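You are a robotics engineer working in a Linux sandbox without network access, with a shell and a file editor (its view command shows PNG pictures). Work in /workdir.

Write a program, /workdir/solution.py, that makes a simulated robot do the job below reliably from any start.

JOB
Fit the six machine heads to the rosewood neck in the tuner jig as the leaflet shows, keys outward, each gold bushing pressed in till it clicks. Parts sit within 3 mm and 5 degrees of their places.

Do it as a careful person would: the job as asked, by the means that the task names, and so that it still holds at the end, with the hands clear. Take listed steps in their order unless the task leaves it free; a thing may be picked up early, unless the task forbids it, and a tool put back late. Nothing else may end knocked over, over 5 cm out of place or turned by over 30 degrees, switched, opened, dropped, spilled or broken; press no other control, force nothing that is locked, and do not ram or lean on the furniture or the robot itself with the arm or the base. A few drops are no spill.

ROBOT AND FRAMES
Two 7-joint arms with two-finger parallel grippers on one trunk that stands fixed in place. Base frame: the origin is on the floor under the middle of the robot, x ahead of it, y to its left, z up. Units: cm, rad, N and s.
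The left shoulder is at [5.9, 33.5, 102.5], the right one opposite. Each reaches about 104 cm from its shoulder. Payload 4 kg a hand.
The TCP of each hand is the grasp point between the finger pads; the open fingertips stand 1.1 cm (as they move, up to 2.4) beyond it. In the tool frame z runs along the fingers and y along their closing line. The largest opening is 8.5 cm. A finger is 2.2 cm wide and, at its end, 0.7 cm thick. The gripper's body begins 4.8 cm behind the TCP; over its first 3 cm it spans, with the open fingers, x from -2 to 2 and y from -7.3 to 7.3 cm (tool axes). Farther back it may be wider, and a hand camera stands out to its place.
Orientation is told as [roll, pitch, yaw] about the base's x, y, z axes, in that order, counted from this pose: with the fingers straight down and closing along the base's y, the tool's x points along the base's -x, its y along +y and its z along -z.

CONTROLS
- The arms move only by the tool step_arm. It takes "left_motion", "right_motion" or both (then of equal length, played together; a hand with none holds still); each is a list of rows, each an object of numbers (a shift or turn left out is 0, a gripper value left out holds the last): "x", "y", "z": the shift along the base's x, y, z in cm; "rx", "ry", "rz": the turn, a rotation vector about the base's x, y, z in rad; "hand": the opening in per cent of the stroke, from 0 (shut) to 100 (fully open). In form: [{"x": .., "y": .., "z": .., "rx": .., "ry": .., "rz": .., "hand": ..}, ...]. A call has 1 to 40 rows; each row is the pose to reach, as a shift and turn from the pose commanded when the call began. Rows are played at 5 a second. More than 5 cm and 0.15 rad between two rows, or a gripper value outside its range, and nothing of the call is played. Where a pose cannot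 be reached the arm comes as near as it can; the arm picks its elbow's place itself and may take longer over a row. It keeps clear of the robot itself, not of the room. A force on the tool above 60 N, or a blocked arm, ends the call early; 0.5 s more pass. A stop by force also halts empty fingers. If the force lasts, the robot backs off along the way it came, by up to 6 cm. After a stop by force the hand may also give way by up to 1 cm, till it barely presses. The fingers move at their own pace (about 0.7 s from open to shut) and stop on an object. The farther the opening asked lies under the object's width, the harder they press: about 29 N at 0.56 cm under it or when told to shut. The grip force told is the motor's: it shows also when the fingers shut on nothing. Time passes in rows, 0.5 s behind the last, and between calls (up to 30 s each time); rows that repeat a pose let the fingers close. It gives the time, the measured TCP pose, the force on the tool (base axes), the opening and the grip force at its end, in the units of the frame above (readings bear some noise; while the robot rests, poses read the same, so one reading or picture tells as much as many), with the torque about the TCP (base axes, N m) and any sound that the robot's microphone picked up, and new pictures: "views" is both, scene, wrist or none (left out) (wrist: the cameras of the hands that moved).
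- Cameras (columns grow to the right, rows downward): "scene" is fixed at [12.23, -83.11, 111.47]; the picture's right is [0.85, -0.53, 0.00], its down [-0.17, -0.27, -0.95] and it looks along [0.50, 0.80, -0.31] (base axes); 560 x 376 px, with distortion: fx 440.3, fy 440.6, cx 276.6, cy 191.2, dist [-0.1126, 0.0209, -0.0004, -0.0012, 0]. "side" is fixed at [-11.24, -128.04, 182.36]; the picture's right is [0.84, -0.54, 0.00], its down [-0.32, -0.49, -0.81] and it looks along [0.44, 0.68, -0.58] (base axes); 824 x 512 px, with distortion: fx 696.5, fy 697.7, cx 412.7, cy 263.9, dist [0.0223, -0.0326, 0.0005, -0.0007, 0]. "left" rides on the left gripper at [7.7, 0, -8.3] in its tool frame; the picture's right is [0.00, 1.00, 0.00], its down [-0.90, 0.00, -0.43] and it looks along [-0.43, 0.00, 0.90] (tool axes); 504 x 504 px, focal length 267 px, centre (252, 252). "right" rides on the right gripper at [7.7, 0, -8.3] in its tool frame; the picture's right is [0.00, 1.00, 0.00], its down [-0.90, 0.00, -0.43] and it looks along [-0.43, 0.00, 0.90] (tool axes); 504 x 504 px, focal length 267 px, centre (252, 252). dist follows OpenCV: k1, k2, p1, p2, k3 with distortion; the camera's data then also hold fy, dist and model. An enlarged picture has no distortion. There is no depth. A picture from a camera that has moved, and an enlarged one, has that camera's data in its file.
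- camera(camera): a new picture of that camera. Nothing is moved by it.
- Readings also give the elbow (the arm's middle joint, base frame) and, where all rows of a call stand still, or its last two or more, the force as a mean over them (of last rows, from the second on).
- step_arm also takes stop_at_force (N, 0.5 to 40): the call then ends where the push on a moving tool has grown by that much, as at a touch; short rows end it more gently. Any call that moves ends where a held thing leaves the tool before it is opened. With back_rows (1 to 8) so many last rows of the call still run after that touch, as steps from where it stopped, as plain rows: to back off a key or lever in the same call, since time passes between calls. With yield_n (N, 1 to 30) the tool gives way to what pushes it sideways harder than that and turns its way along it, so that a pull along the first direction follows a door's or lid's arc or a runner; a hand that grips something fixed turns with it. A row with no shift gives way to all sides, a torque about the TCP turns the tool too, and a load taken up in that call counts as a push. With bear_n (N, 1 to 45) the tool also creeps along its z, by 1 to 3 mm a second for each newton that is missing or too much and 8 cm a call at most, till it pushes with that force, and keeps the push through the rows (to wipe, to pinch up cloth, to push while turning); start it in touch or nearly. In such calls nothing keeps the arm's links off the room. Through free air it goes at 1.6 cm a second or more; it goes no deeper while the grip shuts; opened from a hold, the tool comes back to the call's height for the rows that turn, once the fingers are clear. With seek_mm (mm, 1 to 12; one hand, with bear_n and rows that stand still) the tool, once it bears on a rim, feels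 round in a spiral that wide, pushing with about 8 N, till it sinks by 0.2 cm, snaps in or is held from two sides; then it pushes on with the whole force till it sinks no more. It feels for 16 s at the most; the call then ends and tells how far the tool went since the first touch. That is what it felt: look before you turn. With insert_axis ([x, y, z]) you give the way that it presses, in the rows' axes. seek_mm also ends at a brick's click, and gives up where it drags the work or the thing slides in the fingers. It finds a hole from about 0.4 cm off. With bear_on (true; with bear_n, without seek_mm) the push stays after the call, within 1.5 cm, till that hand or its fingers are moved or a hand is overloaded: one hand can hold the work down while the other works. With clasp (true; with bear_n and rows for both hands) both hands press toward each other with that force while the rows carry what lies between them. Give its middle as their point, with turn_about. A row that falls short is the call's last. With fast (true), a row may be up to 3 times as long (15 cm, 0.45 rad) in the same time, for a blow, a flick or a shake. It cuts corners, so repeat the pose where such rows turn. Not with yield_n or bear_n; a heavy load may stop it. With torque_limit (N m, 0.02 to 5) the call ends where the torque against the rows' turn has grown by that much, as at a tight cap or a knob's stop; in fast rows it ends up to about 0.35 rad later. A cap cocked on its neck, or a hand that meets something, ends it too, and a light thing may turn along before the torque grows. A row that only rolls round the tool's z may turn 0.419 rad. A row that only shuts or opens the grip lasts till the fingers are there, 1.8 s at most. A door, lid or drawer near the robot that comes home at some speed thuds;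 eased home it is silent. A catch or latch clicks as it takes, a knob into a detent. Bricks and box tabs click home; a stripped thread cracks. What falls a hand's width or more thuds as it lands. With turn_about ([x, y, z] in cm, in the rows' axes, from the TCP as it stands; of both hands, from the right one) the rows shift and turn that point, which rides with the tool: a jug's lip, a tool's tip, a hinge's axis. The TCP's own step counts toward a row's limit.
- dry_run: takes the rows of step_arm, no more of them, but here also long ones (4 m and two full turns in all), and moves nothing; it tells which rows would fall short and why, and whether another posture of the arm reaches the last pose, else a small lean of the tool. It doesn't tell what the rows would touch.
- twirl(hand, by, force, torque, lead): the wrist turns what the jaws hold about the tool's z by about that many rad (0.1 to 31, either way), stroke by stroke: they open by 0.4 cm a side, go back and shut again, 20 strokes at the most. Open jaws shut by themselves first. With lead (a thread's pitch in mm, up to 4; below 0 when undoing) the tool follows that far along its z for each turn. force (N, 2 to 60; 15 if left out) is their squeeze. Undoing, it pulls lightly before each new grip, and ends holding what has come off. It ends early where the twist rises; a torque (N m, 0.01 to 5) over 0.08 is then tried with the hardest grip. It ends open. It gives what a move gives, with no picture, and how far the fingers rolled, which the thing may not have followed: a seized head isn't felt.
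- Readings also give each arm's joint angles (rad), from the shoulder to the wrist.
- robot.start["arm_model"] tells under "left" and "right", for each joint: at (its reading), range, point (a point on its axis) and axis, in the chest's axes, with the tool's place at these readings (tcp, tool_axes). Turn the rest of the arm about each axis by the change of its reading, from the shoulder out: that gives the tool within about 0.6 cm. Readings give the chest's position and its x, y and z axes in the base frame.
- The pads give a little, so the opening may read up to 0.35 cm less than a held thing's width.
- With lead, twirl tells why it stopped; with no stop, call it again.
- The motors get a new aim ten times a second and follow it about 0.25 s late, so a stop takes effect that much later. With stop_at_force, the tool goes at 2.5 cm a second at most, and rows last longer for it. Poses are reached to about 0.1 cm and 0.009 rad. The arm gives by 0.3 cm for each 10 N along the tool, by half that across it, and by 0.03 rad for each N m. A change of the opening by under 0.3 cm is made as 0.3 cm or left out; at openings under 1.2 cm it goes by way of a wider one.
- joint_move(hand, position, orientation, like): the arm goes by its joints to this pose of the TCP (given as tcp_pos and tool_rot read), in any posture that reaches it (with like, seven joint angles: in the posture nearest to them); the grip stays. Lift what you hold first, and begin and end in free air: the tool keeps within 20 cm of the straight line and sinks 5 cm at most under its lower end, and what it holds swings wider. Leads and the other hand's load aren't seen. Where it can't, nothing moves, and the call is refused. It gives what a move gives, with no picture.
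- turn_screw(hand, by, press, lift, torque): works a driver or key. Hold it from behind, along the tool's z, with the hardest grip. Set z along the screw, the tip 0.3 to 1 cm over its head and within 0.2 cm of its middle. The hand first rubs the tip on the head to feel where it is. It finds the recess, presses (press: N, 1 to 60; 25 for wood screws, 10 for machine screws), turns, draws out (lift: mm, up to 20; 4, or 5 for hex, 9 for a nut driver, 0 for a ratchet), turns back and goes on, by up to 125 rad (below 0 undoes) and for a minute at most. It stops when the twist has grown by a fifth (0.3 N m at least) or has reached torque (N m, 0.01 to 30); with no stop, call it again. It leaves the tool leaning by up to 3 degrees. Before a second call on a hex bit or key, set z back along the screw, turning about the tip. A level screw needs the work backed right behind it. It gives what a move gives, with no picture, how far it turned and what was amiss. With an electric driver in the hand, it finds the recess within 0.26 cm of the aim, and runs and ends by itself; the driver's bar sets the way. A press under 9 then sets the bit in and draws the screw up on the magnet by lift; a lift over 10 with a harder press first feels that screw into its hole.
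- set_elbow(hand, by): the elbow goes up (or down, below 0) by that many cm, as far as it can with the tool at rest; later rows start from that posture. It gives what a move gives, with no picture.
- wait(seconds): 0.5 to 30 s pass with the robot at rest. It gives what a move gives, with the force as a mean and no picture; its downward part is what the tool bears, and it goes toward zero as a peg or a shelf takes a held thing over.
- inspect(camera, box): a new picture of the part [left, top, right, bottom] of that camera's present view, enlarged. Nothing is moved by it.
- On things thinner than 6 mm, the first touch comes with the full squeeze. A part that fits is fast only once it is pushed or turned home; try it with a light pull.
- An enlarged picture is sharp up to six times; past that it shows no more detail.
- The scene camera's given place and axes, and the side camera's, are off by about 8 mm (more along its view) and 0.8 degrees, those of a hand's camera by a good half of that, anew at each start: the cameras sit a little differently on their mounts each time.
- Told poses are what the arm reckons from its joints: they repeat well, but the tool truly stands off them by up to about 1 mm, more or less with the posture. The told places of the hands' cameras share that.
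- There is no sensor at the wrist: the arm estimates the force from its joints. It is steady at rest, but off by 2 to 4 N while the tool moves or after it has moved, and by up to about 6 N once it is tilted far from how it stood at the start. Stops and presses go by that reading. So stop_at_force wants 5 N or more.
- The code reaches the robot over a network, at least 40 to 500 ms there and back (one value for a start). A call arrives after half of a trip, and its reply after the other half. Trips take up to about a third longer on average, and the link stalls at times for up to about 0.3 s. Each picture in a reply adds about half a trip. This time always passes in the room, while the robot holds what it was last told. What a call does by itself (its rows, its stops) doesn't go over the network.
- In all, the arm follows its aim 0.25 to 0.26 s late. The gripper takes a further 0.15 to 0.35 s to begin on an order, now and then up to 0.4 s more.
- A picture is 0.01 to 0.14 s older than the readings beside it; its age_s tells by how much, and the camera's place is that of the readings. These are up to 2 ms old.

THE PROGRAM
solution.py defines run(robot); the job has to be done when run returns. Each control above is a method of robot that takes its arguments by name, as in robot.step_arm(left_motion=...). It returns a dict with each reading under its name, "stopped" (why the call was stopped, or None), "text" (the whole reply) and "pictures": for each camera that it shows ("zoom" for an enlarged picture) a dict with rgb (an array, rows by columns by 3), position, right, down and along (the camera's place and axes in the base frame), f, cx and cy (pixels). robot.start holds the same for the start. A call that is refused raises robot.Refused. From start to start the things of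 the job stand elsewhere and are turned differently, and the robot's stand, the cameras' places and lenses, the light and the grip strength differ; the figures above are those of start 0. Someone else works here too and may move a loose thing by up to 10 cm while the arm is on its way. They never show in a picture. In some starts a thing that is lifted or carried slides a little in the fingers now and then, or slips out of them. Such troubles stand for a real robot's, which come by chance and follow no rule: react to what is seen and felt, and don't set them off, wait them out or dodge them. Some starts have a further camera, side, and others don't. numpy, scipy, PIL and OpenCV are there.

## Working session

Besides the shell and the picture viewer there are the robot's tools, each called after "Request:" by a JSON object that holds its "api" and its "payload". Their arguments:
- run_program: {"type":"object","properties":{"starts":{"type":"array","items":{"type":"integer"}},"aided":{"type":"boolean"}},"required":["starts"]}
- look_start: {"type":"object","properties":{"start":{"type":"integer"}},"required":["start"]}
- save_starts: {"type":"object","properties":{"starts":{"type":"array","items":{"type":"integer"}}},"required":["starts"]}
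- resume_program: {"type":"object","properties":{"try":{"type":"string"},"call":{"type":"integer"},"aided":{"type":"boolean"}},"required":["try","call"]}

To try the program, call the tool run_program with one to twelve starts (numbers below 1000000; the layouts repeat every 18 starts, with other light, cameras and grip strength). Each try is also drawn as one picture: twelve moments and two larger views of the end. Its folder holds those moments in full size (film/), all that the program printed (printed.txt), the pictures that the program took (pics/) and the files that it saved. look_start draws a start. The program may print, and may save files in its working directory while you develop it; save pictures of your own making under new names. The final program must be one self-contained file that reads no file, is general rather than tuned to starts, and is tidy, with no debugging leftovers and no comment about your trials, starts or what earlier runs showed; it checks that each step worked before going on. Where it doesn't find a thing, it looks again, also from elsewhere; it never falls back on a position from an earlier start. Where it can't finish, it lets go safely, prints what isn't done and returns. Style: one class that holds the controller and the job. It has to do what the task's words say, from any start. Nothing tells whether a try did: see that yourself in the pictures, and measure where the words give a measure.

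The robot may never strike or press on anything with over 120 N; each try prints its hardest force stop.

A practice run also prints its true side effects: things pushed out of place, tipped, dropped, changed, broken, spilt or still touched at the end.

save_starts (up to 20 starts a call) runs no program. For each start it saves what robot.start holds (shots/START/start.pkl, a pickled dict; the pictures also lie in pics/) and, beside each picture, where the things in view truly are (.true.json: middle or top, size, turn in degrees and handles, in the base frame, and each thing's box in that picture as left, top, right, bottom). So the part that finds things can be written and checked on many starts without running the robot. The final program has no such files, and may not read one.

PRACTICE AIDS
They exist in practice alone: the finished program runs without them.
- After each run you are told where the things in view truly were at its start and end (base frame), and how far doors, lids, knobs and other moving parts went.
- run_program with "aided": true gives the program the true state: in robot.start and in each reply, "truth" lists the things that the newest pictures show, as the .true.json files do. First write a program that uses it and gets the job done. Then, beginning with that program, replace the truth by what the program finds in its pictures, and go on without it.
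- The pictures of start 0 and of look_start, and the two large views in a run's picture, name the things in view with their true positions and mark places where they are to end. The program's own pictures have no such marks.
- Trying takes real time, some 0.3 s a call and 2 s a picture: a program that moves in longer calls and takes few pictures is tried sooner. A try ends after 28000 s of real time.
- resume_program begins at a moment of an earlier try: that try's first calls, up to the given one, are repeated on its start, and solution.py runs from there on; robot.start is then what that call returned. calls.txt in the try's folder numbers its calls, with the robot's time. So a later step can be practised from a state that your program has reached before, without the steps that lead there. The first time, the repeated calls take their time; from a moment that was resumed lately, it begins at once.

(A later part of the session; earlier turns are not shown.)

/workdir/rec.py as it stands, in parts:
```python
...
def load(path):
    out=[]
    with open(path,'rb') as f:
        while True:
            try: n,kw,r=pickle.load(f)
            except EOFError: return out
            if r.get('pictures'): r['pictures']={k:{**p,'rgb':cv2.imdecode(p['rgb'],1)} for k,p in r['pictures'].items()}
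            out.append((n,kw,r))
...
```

```bash
cd /workdir; ls; ls src runs; wc -l src/*; cat src/a_geometry.py
```

```text
__pycache__
collect.py
dev.py
mont.py
pics
rec.py
runs
shots
solution.py
src
start0
vis.py
runs:
002_start4
003_start4
004_start4
005_start4
006_start4
007_start4
008_start4
009_start4
010_start4
011_start1
011_start15
011_start16
011_start3
011_start6
011_start7
011_start8
011_start9

src:
a_geometry.py
b_vision.py
  259 src/a_geometry.py
  176 src/b_vision.py
  435 total
"""Fit six machine heads to a guitar neck in a tuner jig.

The order is the leaflet's: the heads into the jig's pockets with their keys outward, the neck
down over their posts, then a bushing onto each post, pressed till it clicks.

The left hand does the small parts and all the looking, the right hand carries the neck. Every
pose is measured by fitting a model of the thing to the left hand's pictures.
Units are cm, rad and N; a pose is a 4 x 4 matrix in the base frame.
"""
import itertools

import cv2
import numpy as np
from scipy.optimize import least_squares
from scipy.spatial.transform import Rotation

LEFT, RIGHT = "left", "right"
UP = np.array([0.0, 0.0, 1.0])
DEG = np.pi / 180


# ---------------------------------------------------------------- geometry

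def frame(at=(0, 0, 0), turn=(0, 0, 0)):
    """The pose with this position and rotation vector."""
    pose = np.eye(4)
    pose[:3, :3] = cv2.Rodrigues(np.array(turn, float))[0]
    pose[:3, 3] = at
    return pose


def flat(at, yaw):
    return frame(at, (0, 0, yaw))


def raised(pose, height):
    return frame((0, 0, height)) @ pose


def turned(pose, turn, about):
    """The pose, turned by a rotation vector about a point."""
    return frame(about, turn) @ frame(-np.asarray(about)) @ pose


def place(pose, points):
    return np.asarray(points, float) @ pose[:3, :3].T + pose[:3, 3]


def unit(vectors):
    return vectors / (np.linalg.norm(vectors, axis=-1, keepdims=True) + 1e-12)


def turn_between(start, end):
    return Rotation.from_matrix(end[:3, :3] @ start[:3, :3].T).as_rotvec()


def distance(first, second):
    return np.linalg.norm(first[:3, 3] - second[:3, 3])


def tilt_of(pose):
    return np.arccos(np.clip(pose[2, 2], -1, 1))


def swing_of(axis):
    """The level rotation vector that takes the vertical to this axis."""
    return unit(np.cross(UP, axis)) * np.arccos(np.clip(axis[2], -1, 1))


def levelled(pose):
    return turned(pose, -swing_of(pose[:3, 2]), pose[:3, 3])


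def yaw_of(pose):
    level = levelled(pose)
    return np.arctan2(level[1, 0], level[0, 0])


inverse = np.linalg.inv


# ---------------------------------------------------------------- models of the things
# A model has edges (rows of centre, tangent, outward direction and rounding radius) and solids
# (rows of centre, half size and the radius of the upright corners).

def ring(centre, half, corner=0.0, rounding=0.0, step=0.25):
    """The edge of a level rounded rectangle or circle."""
    rows = []
    inner = np.array(half, float) - corner
    for quarter in range(4):
        angle = quarter * np.pi / 2
        out = np.round([np.cos(angle), np.sin(angle)])
        along = np.array([-out[1], out[0]])
        length = np.abs(along) @ inner
        count = int(round(2 * length / step))
        spots = [(out * inner + along * length * ((2 * i + 1) / count - 1), out)
                 for i in range(count)]
        count = max(int(round(corner * np.pi / 2 / step)), 3) if corner else 0
        for bend in angle + (np.arange(count) + 0.5) / max(count, 1) * np.pi / 2:
            spots.append(((out + along) * inner, np.array([np.cos(bend), np.sin(bend)])))
        for spot, normal in spots:
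            rows.append([*(centre[:2] + spot + (corner - rounding) * normal), centre[2],
                         -normal[1], normal[0], 0, *normal, 0, rounding])
    return np.array(rows)


def circle(centre, radius, step=0.2):
    return ring(centre, (radius, radius), radius, step=step)


def rod(start, end, radius, step=0.25):
    """Both outlines of a round rod."""
    start, end = np.array(start, float), np.array(end, float)
    spots = np.linspace(start, end, int(np.linalg.norm(end - start) / step) + 2)
    return np.array([[*spot, *(side * unit(end - start)), 0, 0, 0, radius]
                     for spot in spots for side in (1, -1)])


def model(edges, solids):
    return {"edges": np.vstack(edges), "solids": np.array(solids, float).reshape(-1, 7)}


def depth_in(solids, points):
    """How far the points lie outside the nearest solid; below 0 inside it."""
    over = np.abs(points[..., None, :] - solids[:, :3]) - solids[:, 3:6]
    across = over[..., :2] + solids[:, 6:]
    aside = (np.linalg.norm(np.maximum(across, 0), axis=-1)
             + np.minimum(across.max(-1), 0) - solids[:, 6])
    return np.maximum(aside, over[..., 2]).min(-1, initial=np.inf)


def corners_of(solid):
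    """The vertices of a solid."""
    angles = (np.arange(16) + 0.5) * np.pi / 8
    normals = np.c_[np.cos(angles), np.sin(angles)]
    outline = np.sign(normals) * (solid[3:5] - solid[6]) + normals * solid[6]
    return solid[:3] + np.array([[*spot, side * solid[5]] for spot in outline for side in (1, -1)])


# A machine head: the origin is under its post, z runs up the post and x out along the key.
BODY_WIDTH, BODY_HEIGHT, POST_WIDTH, POST_TOP = 2.0, 1.3, 0.6, 4.1
KEY = np.array([3.35, 0, 0.9])
HEAD = model(
    [ring((0, 0, 1.24), (1.08, 0.98), 0.38, 0.05), ring(KEY, (0.75, 0.95), 0.65, 0.3, 0.17),
     rod((1.7, 0, KEY[2]), (2.5, 0, KEY[2]), 0.19), rod((0, 0, 1.9), (0, 0, 3.6), 0.3),
     circle((0, 0, 4.0), 0.3), ring((0, 0, 0.06), (1.1, 1.0), 0.4, 0.05, 0.6)],
    [[0, 0, 0.65, 1.1, 1.0, 0.65, 0.4], [*KEY, 0.75, 0.95, 0.3, 0.65],
     [1.9, 0, KEY[2], 0.8, 0.19, 0.19, 0], [0, 0, 2.7, 0.3, 0.3, 1.4, 0.3]])
POST = model([circle((0, 0, 4.1), 0.21), circle((0, 0, 4.0), 0.3, 0.1),
              rod((0, 0, 3.0), (0, 0, 3.6), 0.3)], [[0, 0, 2.7, 0.3, 0.3, 1.3, 0.3]])

# A bushing: the origin is at its narrow end, z runs toward its knurled collar.
COLLAR_WIDTH, SLEEVE, BUSHING_TOP = 1.6, 0.6, 1.4
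BUSHING = model(
    [circle((0, 0, 1.32), 0.8), circle((0, 0, SLEEVE), 0.8), circle((0, 0, 1.4), 0.33, 0.13),
     circle((0, 0, 0), 0.33, 0.13), circle((0, 0, 0.03), 0.48),
     rod((0, 0, 0.7), (0, 0, 1.2), 0.8), rod((0, 0, 0.15), (0, 0, 0.45), 0.48)],
    [[0, 0, 1.0, 0.8, 0.8, 0.4, 0.8], [0, 0, 0.3, 0.48, 0.48, 0.3, 0.48]])

# The jig: the origin is amid the pockets at their floors' height, y points away from the heel.
SEATS = [np.array([2.5 * row, 4.0 * column, 0]) for row in (1, -1) for column in (-1, 0, 1)]
POCKET_DEPTH, JIG_BASE = 0.5, 1.4
JIG = model(
    [ring(seat + POCKET_DEPTH * UP, (1.2, 1.1), step=0.4) for seat in SEATS]
    + [ring((0, 0, POCKET_DEPTH), (4.3, 7.0), step=0.4)],
    [[0, -18.4, -0.7, 8.0, 28.75, 0.7, 0], [0, 0, 0.25, 4.3, 7.0, 0.25, 0],
     [0, -43.5, 1.25, 4.6, 2.6, 1.25, 0]])

# The neck: the origin is amid the holes on the headstock's back, the axes are the jig's.
HEADSTOCK, NECK_BALANCE, NECK_WIDTH = 1.4, -19.2, 4.7
NECK = model([circle(seat + HEADSTOCK * UP, 0.5) for seat in SEATS],
             [[0, 0.2, 0.7, 4.2, 7.8, 0.7, 1.0], [0, -27.0, 1.3, 2.8, 19.2, 1.3, 0]])
HEADSTOCK_OUTLINE = [(2.2, -8.8), (4.0, -5.3), (4.1, 5.9), (1.2, 6.4), (-3.2, 7.9), (-4.1, 7.3),
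                     (-4.0, -5.3), (-2.2, -8.8)]

# The board that the parts come on: the origin is in the middle of its top, the pegs toward x.
BOARD_HEIGHT = 0.9
PEGS = [np.array([x, y, 0.45]) for x in (7.5, 12.5) for y in (-6, 0, 6)]
BOARD = model([ring((0, 0, 0), (15.1, 9.1), step=1.0)],
              [[0, 0, -0.45, 15.5, 9.5, 0.45, 0]] + [[*peg, 0.28, 0.28, 0.45, 0.28] for peg in PEGS])


# ---------------------------------------------------------------- the gripper

STROKE = 8.5
FINGERS_DOWN = np.diag([-1.0, 1.0, -1.0, 1.0])
CAMERA_AT = np.array([7.7, 0, -8.3])
CAMERA_PITCH = 25.5 * DEG
LOWEST_YAW = {LEFT: -30 * DEG, RIGHT: -330 * DEG}


def tip_reach(opening):
    """How far the fingertips stand beyond the TCP: they swing on parallel links."""
    return np.sqrt(5.7 ** 2 - (opening / 2 - 0.5) ** 2) - 3.25


def gripper_solids(opening):
    """The fingers, their links and the palm, then the bulk behind them, in the tool's frame."""
    tip, gap = tip_reach(opening), opening / 2
    spans = []
    for half, near, far, back, front in (
            (1.1, gap, gap + 0.75, tip - 1.0, tip), (1.1, gap, gap + 1.35, tip - 3.8, tip - 0.9),
            (1.4, gap, gap + 3.2, tip - 6.0, tip - 3.8), (2.0, 0, 6.5 + gap / 5, -8.4, tip - 6.0)):
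        spans += [(-half, half, near, far, back, front), (-half, half, -far, -near, back, front)]
    spans += [(-3.8, 3.8, -3.8, 3.8, -16, -10), (-5.5, -3.3, -2, 2, -12.1, -8.4),
              (6.3, 9.8, -1.5, 1.5, -11.6, -8.3), (3, 7.7, -4.8, 4.8, -16.5, -14)]
    spans = np.array(spans).reshape(-1, 3, 2)
    return np.c_[spans.mean(2), (spans[..., 1] - spans[..., 0]) / 2, np.zeros(len(spans))]


def tool_pose(at, yaw, lean):
    """Fingers down, turned by yaw and leant about their closing line; lean > 0 lifts the camera."""
    return flat(at, yaw) @ frame(turn=(0, lean, 0)) @ FINGERS_DOWN


def with_point_at(tool, point, target):
    """The tool's pose, shifted so that this point of its own frame lies at the target."""
    return frame(target - place(tool, point)) @ tool


def with_corner_at(tool, opening, target):
    """The tool's pose, shifted so that the fingertips' low corners straddle the target."""
    side = 1.1 if tool[2, 0] < 0 else -1.1
    return with_point_at(tool, (side, 0, tip_reach(opening)), target)


def looking_down(eye, yaw, slant=0.0):
    """The tool's pose that puts its camera at eye, looking straight down but for the slant."""
    return with_point_at(tool_pose((0, 0, 0), yaw, CAMERA_PITCH + slant), CAMERA_AT, eye)


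def attitude(hand, tool):
    """The tool's swing from the vertical, and its yaw within the one turn that the wrist has."""
    upright = tool @ FINGERS_DOWN
    yaw = (yaw_of(upright) - LOWEST_YAW[hand]) % (2 * np.pi) + LOWEST_YAW[hand]
    return np.r_[swing_of(upright[:3, 2])[:2], yaw]


def path_between(hand, start, end, step, turn_step=0.135):
    """Evenly spaced poses from start to end, turning the way that the wrist allows."""
    first, last = attitude(hand, start), attitude(hand, end)
    count = int(max(distance(start, end) / step, np.linalg.norm(last - first) / turn_step)) + 1
    path = []
    for share in np.arange(1, count + 1) / count:
        now = first + share * (last - first)
        at = start[:3, 3] + share * (end[:3, 3] - start[:3, 3])
        path.append(frame(at, (*now[:2], 0)) @ frame(turn=now[2] * UP) @ FINGERS_DOWN)
    return path


def rows_along(start, path, opening=None):
    rows = []
    for pose in path:
        values = np.r_[pose[:3, 3] - start[:3, 3], turn_between(start, pose)]
        rows.append(dict(zip(("x", "y", "z", "rx", "ry", "rz"), map(float, values))))
        if opening is not None:
            rows[-1]["hand"] = float(np.clip(100 * opening / STROKE, 0, 100))
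    return rows
```

```bash
cd /workdir; cat src/b_vision.py; cat collect.py; cat rec.py; cat mont.py
```

```text
# ---------------------------------------------------------------- pictures
# A view holds a picture with its lens, the camera's pose and the pixels that nothing hides.

def make_view(picture, mount, tool, opening):
    axes = np.c_[picture["right"], picture["down"], picture["along"]]
    told = frame(picture["position"], Rotation.from_matrix(axes).as_rotvec())
    rgb = cv2.GaussianBlur(picture["rgb"].astype(np.float32), (0, 0), 0.7)
    view = {"rgb": rgb, "f": picture["f"], "centre": np.array([picture["cx"], picture["cy"]]),
            "told": told, "camera": told @ mount, "tool": tool,
            "free": np.ones(rgb.shape[:2], np.uint8)}
    return hiding(view, [(gripper_solids(opening)[:8], tool)], 0.04)


def pixels_of(view, points):
    local = (points - view["camera"][:3, 3]) @ view["camera"][:3, :3]
    return view["f"] * local[..., :2] / np.maximum(local[..., 2:], 0.3) + view["centre"]


def pixel_size(view, point):
    """The size of a pixel at this point, in cm."""
    return max((point - view["camera"][:3, 3]) @ view["camera"][:3, 2], 1.0) / view["f"]


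def hiding(view, things, margin=0.15):
    """The view without the pixels that these (solids, pose) cover."""
    free = view["free"].copy()
    for solids, pose in things:
        for solid in solids + np.array([0, 0, 0, 1, 1, 1, 1]) * margin:
            outline = pixels_of(view, place(pose, corners_of(solid)))
            cv2.fillConvexPoly(free, cv2.convexHull(outline.astype(np.int32)), 0)
    return {**view, "free": free}


def sample(image, pixels, blend=cv2.INTER_LINEAR):
    """The image's values at these pixels; 0 outside it."""
    count = pixels.size // 2
    spots = np.zeros((-(-count // 1024) * 1024 + 1024, 2), np.float32)
    spots[:count] = pixels.reshape(-1, 2) - 0.5
    values = cv2.remap(image, spots.reshape(-1, 1024, 2), None, blend)
    return values.reshape(len(spots), -1)[:count].reshape(pixels.shape[:-1] + image.shape[2:])


def is_free(view, pixels):
    return sample(view["free"], pixels, cv2.INTER_NEAREST) > 0


def outline_in(view, thing, pose, solid=True):
    """The model's outline as this view sees it: points, their outward normals, which show."""
    edges = thing["edges"]
    sight = unit(place(inverse(pose), view["camera"][:3, 3]) - edges[:, :3])
    normals = unit(np.cross(edges[:, 3:6], sight))
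    normals[np.sum(normals * edges[:, 6:9], 1) < 0] *= -1
    points = edges[:, :3] + edges[:, 9:] * normals
    shows = np.abs(np.sum(sight * edges[:, 3:6], 1)) < 0.95
    if solid:
        steps = np.r_[0.12, np.arange(0.3, 4.5, 0.3)][:, None, None]
        shows &= depth_in(thing["solids"], points + steps * sight).min(0) > -0.04
    return place(pose, points), normals @ pose[:3, :3].T, shows


def edge_profiles(view, thing, pose, reach):
    """Across the outline at each visible point: offsets in cm, and the picture's contrast there."""
    points, normals, shows = outline_in(view, thing, pose)
    size = pixel_size(view, pose[:3, 3])
    pixels = pixels_of(view, points)
    across = pixels_of(view, points + size * normals) - pixels
    along = across[:, ::-1] * (1, -1)
    steps = np.arange(-np.ceil(reach / size) - 2, np.ceil(reach / size) + 2.1, 0.5)
    spots = pixels[:, None] + steps[:, None] * across[:, None]
    colours = sum(sample(view["rgb"], spots + side * along[:, None]) for side in (-1, 0, 1)) / 3
    colours = np.sqrt(colours + 8)
    contrast = np.linalg.norm(colours[:, 4:] - colours[:, :-4], axis=2)
    free = is_free(view, spots)
    contrast *= free[:, 4:] & free[:, :-4]
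    shows &= is_free(view, pixels)
    return points[shows], normals[shows], steps[2:-2] * size, contrast[shows], size


def fit(thing, pose, views, reach=0.3, slack=(1, 1, 1, 0.5, 0.5, 0.5), prior=None):
    """Move the model onto the edges in the views. Gives its pose and the share that is borne out.

    slack is how far it is expected to lie from the prior (the given pose, if none), in cm along
    and rad about the base's axes.
    """
    prior = pose if prior is None else prior
    stiffness = np.diag(1 / np.square(slack, dtype=float))
    for width in np.geomspace(reach / 2, 0.025, 4):
        found = [edge_profiles(view, thing, pose, 2.5 * width) for view in views]
        origin, change = pose[:3, 3], np.zeros(6)
        astray = np.r_[origin - prior[:3, 3], turn_between(prior, pose)]
        for _ in range(6):
            matrix, pull = stiffness.copy(), -stiffness @ astray
            for points, normals, offsets, contrast, size in found:
                slopes = np.c_[normals, np.cross(points - origin, normals)]
                spread = max(width, size)
                near = np.exp(-0.5 * ((offsets - (slopes @ change)[:, None]) / spread) ** 2)
                peaks = contrast ** 4 / (contrast.max(1, keepdims=True) ** 4 + 0.05) * near
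                weights = peaks.max(1, initial=0) / (0.02 + 2 * spread) ** 2
                aims = peaks @ offsets / (peaks.sum(1) + 1e-9)
                matrix += slopes.T @ (slopes * weights[:, None])
                pull += slopes.T @ (aims * weights)
            change = np.linalg.solve(matrix, pull)
        pose = frame(change[:3]) @ turned(pose, change[3:], origin)
    return pose, support(thing, pose, views)


def support(thing, pose, views):
    """The share of the model's visible outline that has an edge of the pictures on it."""
    marks = []
    for view in views:
        _, _, offsets, contrast, size = edge_profiles(view, thing, pose, 0.16)
        close = np.abs(offsets) <= max(0.045, 0.7 * size)
        best = contrast[:, close].max(1)
        marks.append(np.clip(best / 0.8, 0, 1) * (best / (contrast.max(1) + 1e-6)) ** 2)
    marks = np.concatenate(marks)
    return marks.sum() / max(len(marks), 0.25 * len(thing["edges"]))


def warmth(view):
    red, _, blue = np.moveaxis(view["rgb"], 2, 0)
    return (red - blue) / (view["rgb"].sum(2) + 30)


def lightness(view):
    values = np.log(view["rgb"][..., 0] + view["rgb"][..., 1] + 20)
    return values - np.median(values[view["free"] > 0])


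def box(half_x, low_y, high_y, x=0.0):
    return [(x - half_x, low_y), (x + half_x, low_y), (x + half_x, high_y), (x - half_x, high_y)]


# How the flat things look from above: the measure, the extent, the height of the face over the
# model's origin, and the polygons to paint with their values.
JIG_LOOK = (warmth, (9.5, 13), POCKET_DEPTH,
            [(box(8, -20, 10.3), 0.25), (box(4.3, -7, 7), -0.35)]
            + [(box(1.2, y - 1.1, y + 1.1, x), 0.15) for x, y, _ in SEATS])
NECK_LOOK = (lightness, (5.5, 11), HEADSTOCK,
             [(HEADSTOCK_OUTLINE, 0.6), (box(2.2, -12, -9.8), -0.4)]
             + [(box(0.45, y - 0.45, y + 0.45, x), -1.0) for x, y, _ in SEATS])
BOARD_LOOK = (warmth, (17, 11), 0.0, [(box(15.5, -9.5, 9.5), 0.15), (box(15.1, -9.1, 9.1), -0.2)])


def find_flat(look, views, middle, span, heights, yaws, cell=0.25):
    """The pose within span of middle where a flat thing's look fits best, and how well it does."""
    measure, extent, face, polygons = look
    cells = np.round(np.array(extent) / cell).astype(int)
    template = np.zeros(2 * cells[::-1] + 1, np.float32)
    for polygon, value in polygons:
        corners = np.round((np.array(polygon) / cell + cells) * 16).astype(np.int32)
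        cv2.fillPoly(template, [corners], value, shift=4)
    template = cv2.GaussianBlur(template, (0, 0), 0.8)
    half = int((span + max(extent)) / cell)
    steps = np.arange(-half, half + 1) * cell
    grid = np.stack([*np.meshgrid(steps, steps), np.zeros((len(steps),) * 2)], -1)
    images = [measure(view) for view in views]
    best = (None, -1.0)
    for height in heights:
        origin = np.array([middle[0], middle[1], height])
        total, count = 0, 1e-3
        for view, image in zip(views, images):
            pixels = pixels_of(view, grid + origin + face * UP)
            free = is_free(view, pixels)
            total, count = total + sample(image, pixels) * free, count + free
        mosaic = cv2.GaussianBlur((total / count).astype(np.float32), (0, 0), 0.8)
        mosaic[::2, ::2] += 0.03
        for yaw in yaws:
            turn = cv2.getRotationMatrix2D((half, half), yaw / DEG, 1)
            upright = cv2.warpAffine(mosaic, turn, mosaic.shape, borderMode=cv2.BORDER_REFLECT)
            scores = cv2.matchTemplate(upright, template, cv2.TM_CCOEFF_NORMED)
            _, score, _, spot = cv2.minMaxLoc(scores)
            if score > best[1]:
                best = (flat(origin, yaw) @ frame((*(spot + cells - half) * cell, 0)), score)
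    return best

import sys; sys.path.insert(0,'/workdir')
exec(open('/workdir/src/a_geometry.py').read()+open('/workdir/src/b_vision.py').read())
from rec import Rec
import pickle
def run(robot):
    robot=Rec(robot); st=dict(robot.start); out=[]
    def pose(h): return frame(st[h+'_tcp_pos'],Rotation.from_euler('xyz',st[h+'_tool_rot']).as_rotvec())@FINGERS_DOWN
    def go(h,M):
        P=pose(h); path=path_between(h,P,M,4)
        while path:
            part,path=path[:38],path[38:]
            r=robot.step_arm(**{h+'_motion':rows_along(P,part+[part[-1]])}); P=part[-1]; st.update(r)
            if 'reach' in r['text'] or r['stopped']: print([l for l in r['text'].split('\n') if 'reach' in l],r['stopped'],M[:3,3])
    def pic(name,at=None,half=None):
        if at is None: p=robot.camera(camera='left')['pictures']['left']
        else:
            c=place(inverse(pose('left')),at)-CAMERA_AT; c=np.array([[0,1,0],[-.903,0,-.43],[-.43,0,.903]])@c
            h=int(np.clip(266.8*half/c[2],42,252)); u,v=[int(np.clip(a,h,504-h)) for a in 252+266.8*c[:2]/c[2]]
            p=robot.inspect(camera='left',box=[u-h,v-h,u+h,v+h])['pictures']['zoom']
        out.append((name,{**p,'rgb':cv2.imencode('.png',p['rgb'])[1]},pose('left'),st['left_opening']))
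    tr=robot.start['truth']; tr=tr if isinstance(tr,list) else tr['things']
    go('right',tool_pose((35,-45,105),-30*DEG,0))
    for y in(25,5,-15): go('left',looking_down(np.array([62,y,112.]),90*DEG)); pic('wide')
    c=np.array([73,[t for t in tr if t['name']=='tuner jig'][0]['centre'][1]+18.4,75.9])
    for off,yaw,sl in[((-6,2,19),20,-25),((0,-1,18),90,0),((0,0,17),180,0),((-2,2,19),270,-20),((-8,0,19),180,10)]:
        go('left',looking_down(c+off,yaw*DEG,sl*DEG)); pic('plate',c,9)
    for k in range(6): go('left',looking_down(np.array([66+(4 if k%2 else -4),c[1]+8*k-1,101]),90*DEG)); pic('survey')
    parts=[t for t in tr if t['name'] in('machine head','gold bushing')]
    parts.sort(key=lambda t:(-(t['tilt']>0),t['centre'][2]))
    for t in parts[:2]+[t for t in parts[2:] if t['name'][0]=='m'][:1]+[t for t in parts[2:] if t['name'][0]=='g'][:1]:
        p=np.array(t['centre']); az=np.arctan2(p[1]-33,p[0]-6)
        for off in[(-2,-6,17),(-2,6,17),(-9,0,17)]:
            go('left',looking_down(place(flat(p,az),off),np.pi+az)); pic(('close',t['name'],tuple(t['centre'])),p,5)
    pickle.dump((tr,out),open('views.pkl','wb'))
    r=robot.dry_run(left_motion=rows_along(pose('left'),[raised(pose('left'),3),frame((40,0,0))@pose('left')])); print({k:v for k,v in r.items()})
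    r=robot.dry_run(left_motion=rows_along(pose('left'),[raised(pose('left'),3)])); print({k:v for k,v in r.items()})
import pickle,time,cv2,numpy as np
class Rec:
    def __init__(s,robot):
        s._r=robot; s.start=robot.start; s.Refused=robot.Refused; s._f=open('rec.pkl','wb'); s._put('start',{},robot.start)
    def _put(s,n,kw,r):
        r=dict(r)
        if r.get('pictures'): r['pictures']={k:{**p,'rgb':cv2.imencode('.png',p['rgb'])[1]} for k,p in r['pictures'].items()}
        pickle.dump((n,kw,r),s._f); s._f.flush()
    def __getattr__(s,n):
        def call(**kw):
            r=getattr(s._r,n)(**kw); s._put(n,kw,r); return r
        return call
def load(path):
    out=[]
    with open(path,'rb') as f:
        while True:
            try: n,kw,r=pickle.load(f)
            except EOFError: return out
            if r.get('pictures'): r['pictures']={k:{**p,'rgb':cv2.imdecode(p['rgb'],1)} for k,p in r['pictures'].items()}
            out.append((n,kw,r))
class End(BaseException): pass
class Replay:
    class Refused(Exception): pass
        s.calls=load(path); s.start=s.calls[0][2]; s.i=0
    def __getattr__(s,n):
        def call(**kw):
            s.i+=1
            if s.i>=len(s.calls) or s.calls[s.i][0]!=n: raise End(s.i)
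            return s.calls[s.i][2]
        return call
import sys
from PIL import Image
def mont(files,out,cols=3,scale=1):
    ims=[Image.open(f).convert('RGB') if isinstance(f,str) else Image.fromarray(f) for f in files]
    w=max(i.size[0] for i in ims);h=max(i.size[1] for i in ims)
    rows=(len(ims)+cols-1)//cols
    M=Image.new('RGB',(w*cols,h*rows))
    for j,i in enumerate(ims): M.paste(i,((j%cols)*w,(j//cols)*h))
    if scale!=1: M=M.resize((int(M.size[0]*scale),int(M.size[1]*scale)),Image.LANCZOS)
    M.save(out)
if __name__=='__main__':
    mont(sys.argv[3:],'/tmp/m.png',int(sys.argv[1]),float(sys.argv[2]))
```

```bash
cd /workdir; for s in 1 3 6 7 8 9 15 16; do echo == $s; cut -c1-330 runs/011_start$s/printed.txt | head -8; done; cat runs/011_start16/calls.txt | head -30; python3 -c "
import pickle
tr,out=pickle.load(open('runs/011_start16/views.pkl','rb'))
for t in tr: print(t)
print(len(out))
"
```

```text
== 1
['left hand out of reach, approached as far as the arm can: row 7 (row 7: joint 4 at its end (1 is at the shoulder); short by 1.2 cm and 0.07 rad)'] None [74.1672955   1.50868222 86.53312172]
['left hand out of reach, approached as far as the arm can: row 9 (row 9: joint 4 at its end (1 is at the shoulder); short by 0.4 cm and 0.07 rad)'] None [71.         -7.96903098 85.90019926]
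['left hand out of reach, approached as far as the arm can: row 2 (row 2: joint 4 at its end (1 is at the shoulder); short by 0.4 cm and 0.0 rad)'] None [39.19163636 29.49846474 82.69360669]
{'stopped': None, 'text': 'left hand would fall short: row 2 (row 2: joint 4 at its end (1 is at the shoulder); short by 7.4 cm and 0.0 rad; no clear posture reaches the last pose from here)', 'left hand would fall short': 'row 2 (row 2: joint 4 at its end (1 is at the shoulder); short by 7.4 cm and 0.0 rad; no clear posture rea
{'stopped': None, 'text': 'every row is in reach', 'every row is in reach': '', 'truth': [{'name': 'tuner jig', 'centre': [73.0, -21.5, 76.0], 'size': [57.5, 16.0, 3.9], 'yaw': -90.0, 'tilt': 0, 'foot_top_z': [74.0, 77.9]}, {'name': 'rosewood neck', 'centre': [57.2, -22.3, 75.3], 'size': [54.1, 8.4, 2.6], 'yaw': -92.0, 'tilt': 0
== 3
['left hand out of reach, approached as far as the arm can: row 5 (row 5: joint 4 at its end (1 is at the shoulder); short by 0.7 cm and 0.035 rad)'] None [74.1672955  -3.49131778 86.53312172]
['left hand out of reach, approached as far as the arm can: row 7 (row 7: joint 4 at its end (1 is at the shoulder); short by 0.4 cm and 0.07 rad)'] None [ 71.         -12.96903098  85.90019926]
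{'stopped': None, 'text': 'left hand would fall short: row 2 (row 2: joint 4 at its end (1 is at the shoulder); short by 12.8 cm and 0.0 rad; no clear posture reaches the last pose from here)', 'left hand would fall short': 'row 2 (row 2: joint 4 at its end (1 is at the shoulder); short by 12.8 cm and 0.0 rad; no clear posture r
{'stopped': None, 'text': 'every row is in reach', 'every row is in reach': '', 'truth': [{'name': 'tuner jig', 'centre': [73.0, -26.5, 76.0], 'size': [57.5, 16.0, 3.9], 'yaw': -90.0, 'tilt': 0, 'foot_top_z': [74.0, 77.9]}, {'name': 'rosewood neck', 'centre': [56.0, -26.1, 75.3], 'size': [54.1, 8.4, 2.6], 'yaw': -91.0, 'tilt': 0
== 6
['left hand out of reach, approached as far as the arm can: row 7 (row 7: joint 4 at its end (1 is at the shoulder); short by 1.2 cm and 0.07 rad)'] None [74.1672955   1.50868222 86.53312172]
['left hand out of reach, approached as far as the arm can: row 10 (row 10: joint 4 at its end (1 is at the shoulder); short by 0.8 cm and 0.157 rad)'] None [71.         -7.96903098 85.90019926]
{'stopped': None, 'text': 'left hand would fall short: row 2 (row 2: joint 4 at its end (1 is at the shoulder); short by 4.4 cm and 0.0 rad; no clear posture reaches the last pose from here; it does with the tool turned by [-0.087, -0.524, 0.0] rad about the base axes)', 'left hand would fall short': 'row 2 (row 2: joint 4 at it
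{'stopped': None, 'text': 'every row is in reach', 'every row is in reach': '', 'truth': [{'name': 'tuner jig', 'centre': [73.0, -21.5, 76.0], 'size': [57.5, 16.0, 3.9], 'yaw': -90.0, 'tilt': 0, 'foot_top_z': [74.0, 77.9]}, {'name': 'rosewood neck', 'centre': [58.6, -22.8, 75.3], 'size': [54.1, 8.4, 2.6], 'yaw': -90.0, 'tilt': 0
== 7
['left hand out of reach, approached as far as the arm can: row 13 (row 13: joint 4 at its end (1 is at the shoulder); short by 0.4 cm and 0.07 rad)'] None [71.          2.03096902 85.90019926]
{'stopped': None, 'text': 'left hand would fall short: row 2 (row 2: joint 4 at its end (1 is at the shoulder); short by 8.4 cm and 0.0 rad; no clear posture reaches the last pose from here)', 'left hand would fall short': 'row 2 (row 2: joint 4 at its end (1 is at the shoulder); short by 8.4 cm and 0.0 rad; no clear posture rea
{'stopped': None, 'text': 'every row is in reach', 'every row is in reach': '', 'truth': [{'name': 'tuner jig', 'centre': [73.0, -11.5, 76.0], 'size': [57.5, 16.0, 3.9], 'yaw': -90.0, 'tilt': 0, 'foot_top_z': [74.0, 77.9]}, {'name': 'rosewood neck', 'centre': [55.8, -15.4, 75.3], 'size': [54.1, 8.4, 2.6], 'yaw': -91.0, 'tilt': 0
== 8
['left hand out of reach, approached as far as the arm can: row 9 (row 9: joint 4 at its end (1 is at the shoulder); short by 1.8 cm and 0.087 rad)'] None [74.1672955   6.50868222 86.53312172]
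['left hand out of reach, approached as far as the arm can: row 11 (row 11: joint 4 at its end (1 is at the shoulder); short by 0.3 cm and 0.052 rad)'] None [71.         -2.96903098 85.90019926]
{'stopped': None, 'text': 'every row is in reach', 'every row is in reach': '', 'truth': [{'name': 'tuner jig', 'centre': [73.0, -16.5, 76.0], 'size': [57.5, 16.0, 3.9], 'yaw': -90.0, 'tilt': 0, 'foot_top_z': [74.0, 77.9]}, {'name': 'rosewood neck', 'centre': [55.5, -17.2, 75.3], 'size': [54.1, 8.4, 2.6], 'yaw': -93.0, 'tilt': 0
{'stopped': None, 'text': 'every row is in reach', 'every row is in reach': '', 'truth': [{'name': 'tuner jig', 'centre': [73.0, -16.5, 76.0], 'size': [57.5, 16.0, 3.9], 'yaw': -90.0, 'tilt': 0, 'foot_top_z': [74.0, 77.9]}, {'name': 'rosewood neck', 'centre': [55.5, -17.2, 75.3], 'size': [54.1, 8.4, 2.6], 'yaw': -93.0, 'tilt': 0
== 9
['left hand out of reach, approached as far as the arm can: row 7 (row 7: joint 4 at its end (1 is at the shoulder); short by 1.2 cm and 0.07 rad)'] None [74.1672955   1.50868222 86.53312172]
['left hand out of reach, approached as far as the arm can: row 9 (row 9: joint 4 at its end (1 is at the shoulder); short by 0.3 cm and 0.052 rad)'] None [71.         -7.96903098 85.90019926]
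{'stopped': None, 'text': 'left hand would fall short: row 2 (row 2: joint 4 at its end (1 is at the shoulder); short by 7.8 cm and 0.0 rad; no clear posture reaches the last pose from here)', 'left hand would fall short': 'row 2 (row 2: joint 4 at its end (1 is at the shoulder); short by 7.8 cm and 0.0 rad; no clear posture rea
{'stopped': None, 'text': 'every row is in reach', 'every row is in reach': '', 'truth': [{'name': 'tuner jig', 'centre': [73.0, -21.5, 76.0], 'size': [57.5, 16.0, 3.9], 'yaw': -90.0, 'tilt': 0, 'foot_top_z': [74.0, 77.9]}, {'name': 'rosewood neck', 'centre': [56.0, -21.8, 75.3], 'size': [54.1, 8.4, 2.6], 'yaw': -86.0, 'tilt': 0
== 15
['left hand out of reach, approached as far as the arm can: row 7 (row 7: joint 4 at its end (1 is at the shoulder); short by 1.9 cm and 0.105 rad)'] None [74.1672955   1.50868222 86.53312172]
['left hand out of reach, approached as far as the arm can: row 9 (row 9: joint 4 at its end (1 is at the shoulder); short by 0.3 cm and 0.052 rad)'] None [71.         -7.96903098 85.90019926]
{'stopped': None, 'text': 'left hand would fall short: row 2 (row 2: joint 4 at its end (1 is at the shoulder); short by 7.5 cm and 0.0 rad; no clear posture reaches the last pose from here)', 'left hand would fall short': 'row 2 (row 2: joint 4 at its end (1 is at the shoulder); short by 7.5 cm and 0.0 rad; no clear posture rea
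{'stopped': None, 'text': 'every row is in reach', 'every row is in reach': '', 'truth': [{'name': 'tuner jig', 'centre': [73.0, -21.5, 76.0], 'size': [57.5, 16.0, 3.9], 'yaw': -90.0, 'tilt': 0, 'foot_top_z': [74.0, 77.9]}, {'name': 'rosewood neck', 'centre': [58.0, -25.4, 75.3], 'size': [54.1, 8.4, 2.6], 'yaw': -91.0, 'tilt': 0
== 16
['left hand out of reach, approached as far as the arm can: row 8 (row 8: joint 6, 7 at its end (1 is at the shoulder); short by 1.4 cm and 0.122 rad)'] None [ 62.          28.37666459 101.19360669]
['left hand out of reach, approached as far as the arm can: row 1 (row 1: joint 6, 7 at its end (1 is at the shoulder); short by 3.6 cm and 0.105 rad)'] None [ 62.           8.37666459 101.19360669]
['left hand out of reach, approached as far as the arm can: row 1 (row 1: joint 6, 7 at its end (1 is at the shoulder); short by 3.6 cm and 0.07 rad)'] None [ 62.         -11.62333541 101.19360669]
['left hand out of reach, approached as far as the arm can: row 1 (row 1: joint 6, 7 at its end (1 is at the shoulder); short by 1.1 cm and 0.017 rad)'] None [74.1672955  11.50868222 86.53312172]
['left hand out of reach, approached as far as the arm can: row 1 (row 1: joint 6, 7 at its end (1 is at the shoulder); short by 3.8 cm and 0.105 rad)'] None [73.          9.27666459 83.09360669]
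['left hand out of reach, approached as far as the arm can: row 1 (row 1: joint 6, 7 at its end (1 is at the shoulder); short by 1.7 cm and 0.122 rad)'] None [69.62333541  6.9        82.09360669]
['left hand out of reach, approached as far as the arm can: row 1 (row 1: joint 6, 7 at its end (1 is at the shoulder); short by 1.2 cm and 0.122 rad)'] None [71.          2.03096902 85.90019926]
['left hand out of reach, approached as far as the arm can: row 1 (row 1: joint 6, 7 at its end (1 is at the shoulder); short by 1.6 cm and 0.122 rad)'] None [63.55114504  6.9        83.67142844]
1 2.8 s step_arm
2 5.3 s step_arm
3 5.5 s camera
4 6.4 s step_arm
5 6.5 s camera
6 7.5 s step_arm
7 7.6 s camera
8 8.5 s step_arm
9 8.7 s inspect
10 9.6 s step_arm
11 9.7 s inspect
12 10.7 s step_arm
13 10.8 s inspect
14 11.8 s step_arm
15 11.9 s inspect
16 12.8 s step_arm
17 12.9 s inspect
18 13.9 s step_arm
19 14.1 s camera
20 15.0 s step_arm
21 15.1 s camera
22 16.0 s step_arm
23 16.2 s camera
24 17.1 s step_arm
25 17.2 s camera
26 18.2 s step_arm
27 18.3 s camera
28 19.2 s step_arm
29 19.4 s camera
30 20.3 s step_arm
{'name': 'tuner jig', 'centre': [73.0, -11.5, 76.0], 'size': [57.5, 16.0, 3.9], 'yaw': -90.0, 'tilt': 0, 'foot_top_z': [74.0, 77.9]}
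{'name': 'rosewood neck', 'centre': [51.9, -14.9, 75.3], 'size': [54.1, 8.4, 2.6], 'yaw': -92.0, 'tilt': 0, 'foot_top_z': [74.0, 76.6]}
{'name': 'machine head', 'centre': [57.5, 36.6, 76.9], 'size': [2.0, 5.2, 4.1], 'yaw': -86.0, 'tilt': 0, 'foot_top_z': [74.9, 79.0]}
{'name': 'machine head', 'centre': [57.5, 30.6, 76.9], 'size': [2.0, 5.2, 4.1], 'yaw': -86.0, 'tilt': 0, 'foot_top_z': [74.9, 79.0]}
{'name': 'machine head', 'centre': [57.5, 24.5, 76.9], 'size': [2.0, 5.2, 4.1], 'yaw': -90.0, 'tilt': 0, 'foot_top_z': [74.9, 79.0]}
{'name': 'machine head', 'centre': [64.1, 30.4, 76.9], 'size': [2.0, 5.2, 4.1], 'yaw': 40.0, 'tilt': 0, 'foot_top_z': [74.9, 79.0]}
{'name': 'machine head', 'centre': [71.4, 22.3, 76.9], 'size': [2.0, 5.2, 4.1], 'yaw': 177.0, 'tilt': 0, 'foot_top_z': [74.9, 79.0]}
{'name': 'machine head', 'centre': [58.1, 20.1, 76.3], 'size': [2.0, 5.2, 4.1], 'yaw': -64.0, 'tilt': 7, 'foot_top_z': [74.0, 78.7]}
{'name': 'gold bushing', 'centre': [74.5, 34.1, 75.6], 'size': [1.6, 1.6, 1.4], 'yaw': -46.0, 'tilt': 0, 'foot_top_z': [74.9, 76.3]}
{'name': 'gold bushing', 'centre': [65.6, 36.3, 75.6], 'size': [1.6, 1.6, 1.4], 'yaw': 62.0, 'tilt': 0, 'foot_top_z': [74.9, 76.3]}
{'name': 'gold bushing', 'centre': [64.7, 20.2, 74.7], 'size': [1.6, 1.6, 1.4], 'yaw': 115.0, 'tilt': 0, 'foot_top_z': [74.0, 75.4]}
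{'name': 'gold bushing', 'centre': [81.6, 38.1, 75.6], 'size': [1.6, 1.6, 1.4], 'yaw': 98.0, 'tilt': 0, 'foot_top_z': [74.9, 76.3]}
{'name': 'gold bushing', 'centre': [81.0, 30.5, 75.6], 'size': [1.6, 1.6, 1.4], 'yaw': 180.0, 'tilt': 0, 'foot_top_z': [74.9, 76.3]}
{'name': 'gold bushing', 'centre': [82.5, 24.5, 75.6], 'size': [1.6, 1.6, 1.4], 'yaw': -100.0, 'tilt': 0, 'foot_top_z': [74.9, 76.3]}
{'name': 'grey t-shirt', 'centre': [66.5, 55.6, 78.1], 'corners': [[65.1, 44.3, 76.9], [80.5, 55.4, 74.2], [67.0, 67.5, 74.7], [52.6, 59.8, 75.2]], 'top_z': 88.1, 'own_corners': [[52.9, 60.0, 74.2], [66.5, 57.4, 74.1], [57.9, 47.9, 74.3], [59.5, 63.4, 74.1]], 'lies_open': 0.13, 'neck': [80.5, 54.7, 74.9]}
{'name': 'tuner board', 'centre': [68.5, 30.5, 74.9], 'size': [19.0, 31.0, 1.8], 'yaw': -90.0, 'tilt': 0, 'foot_top_z': [74.0, 75.8]}
26
```

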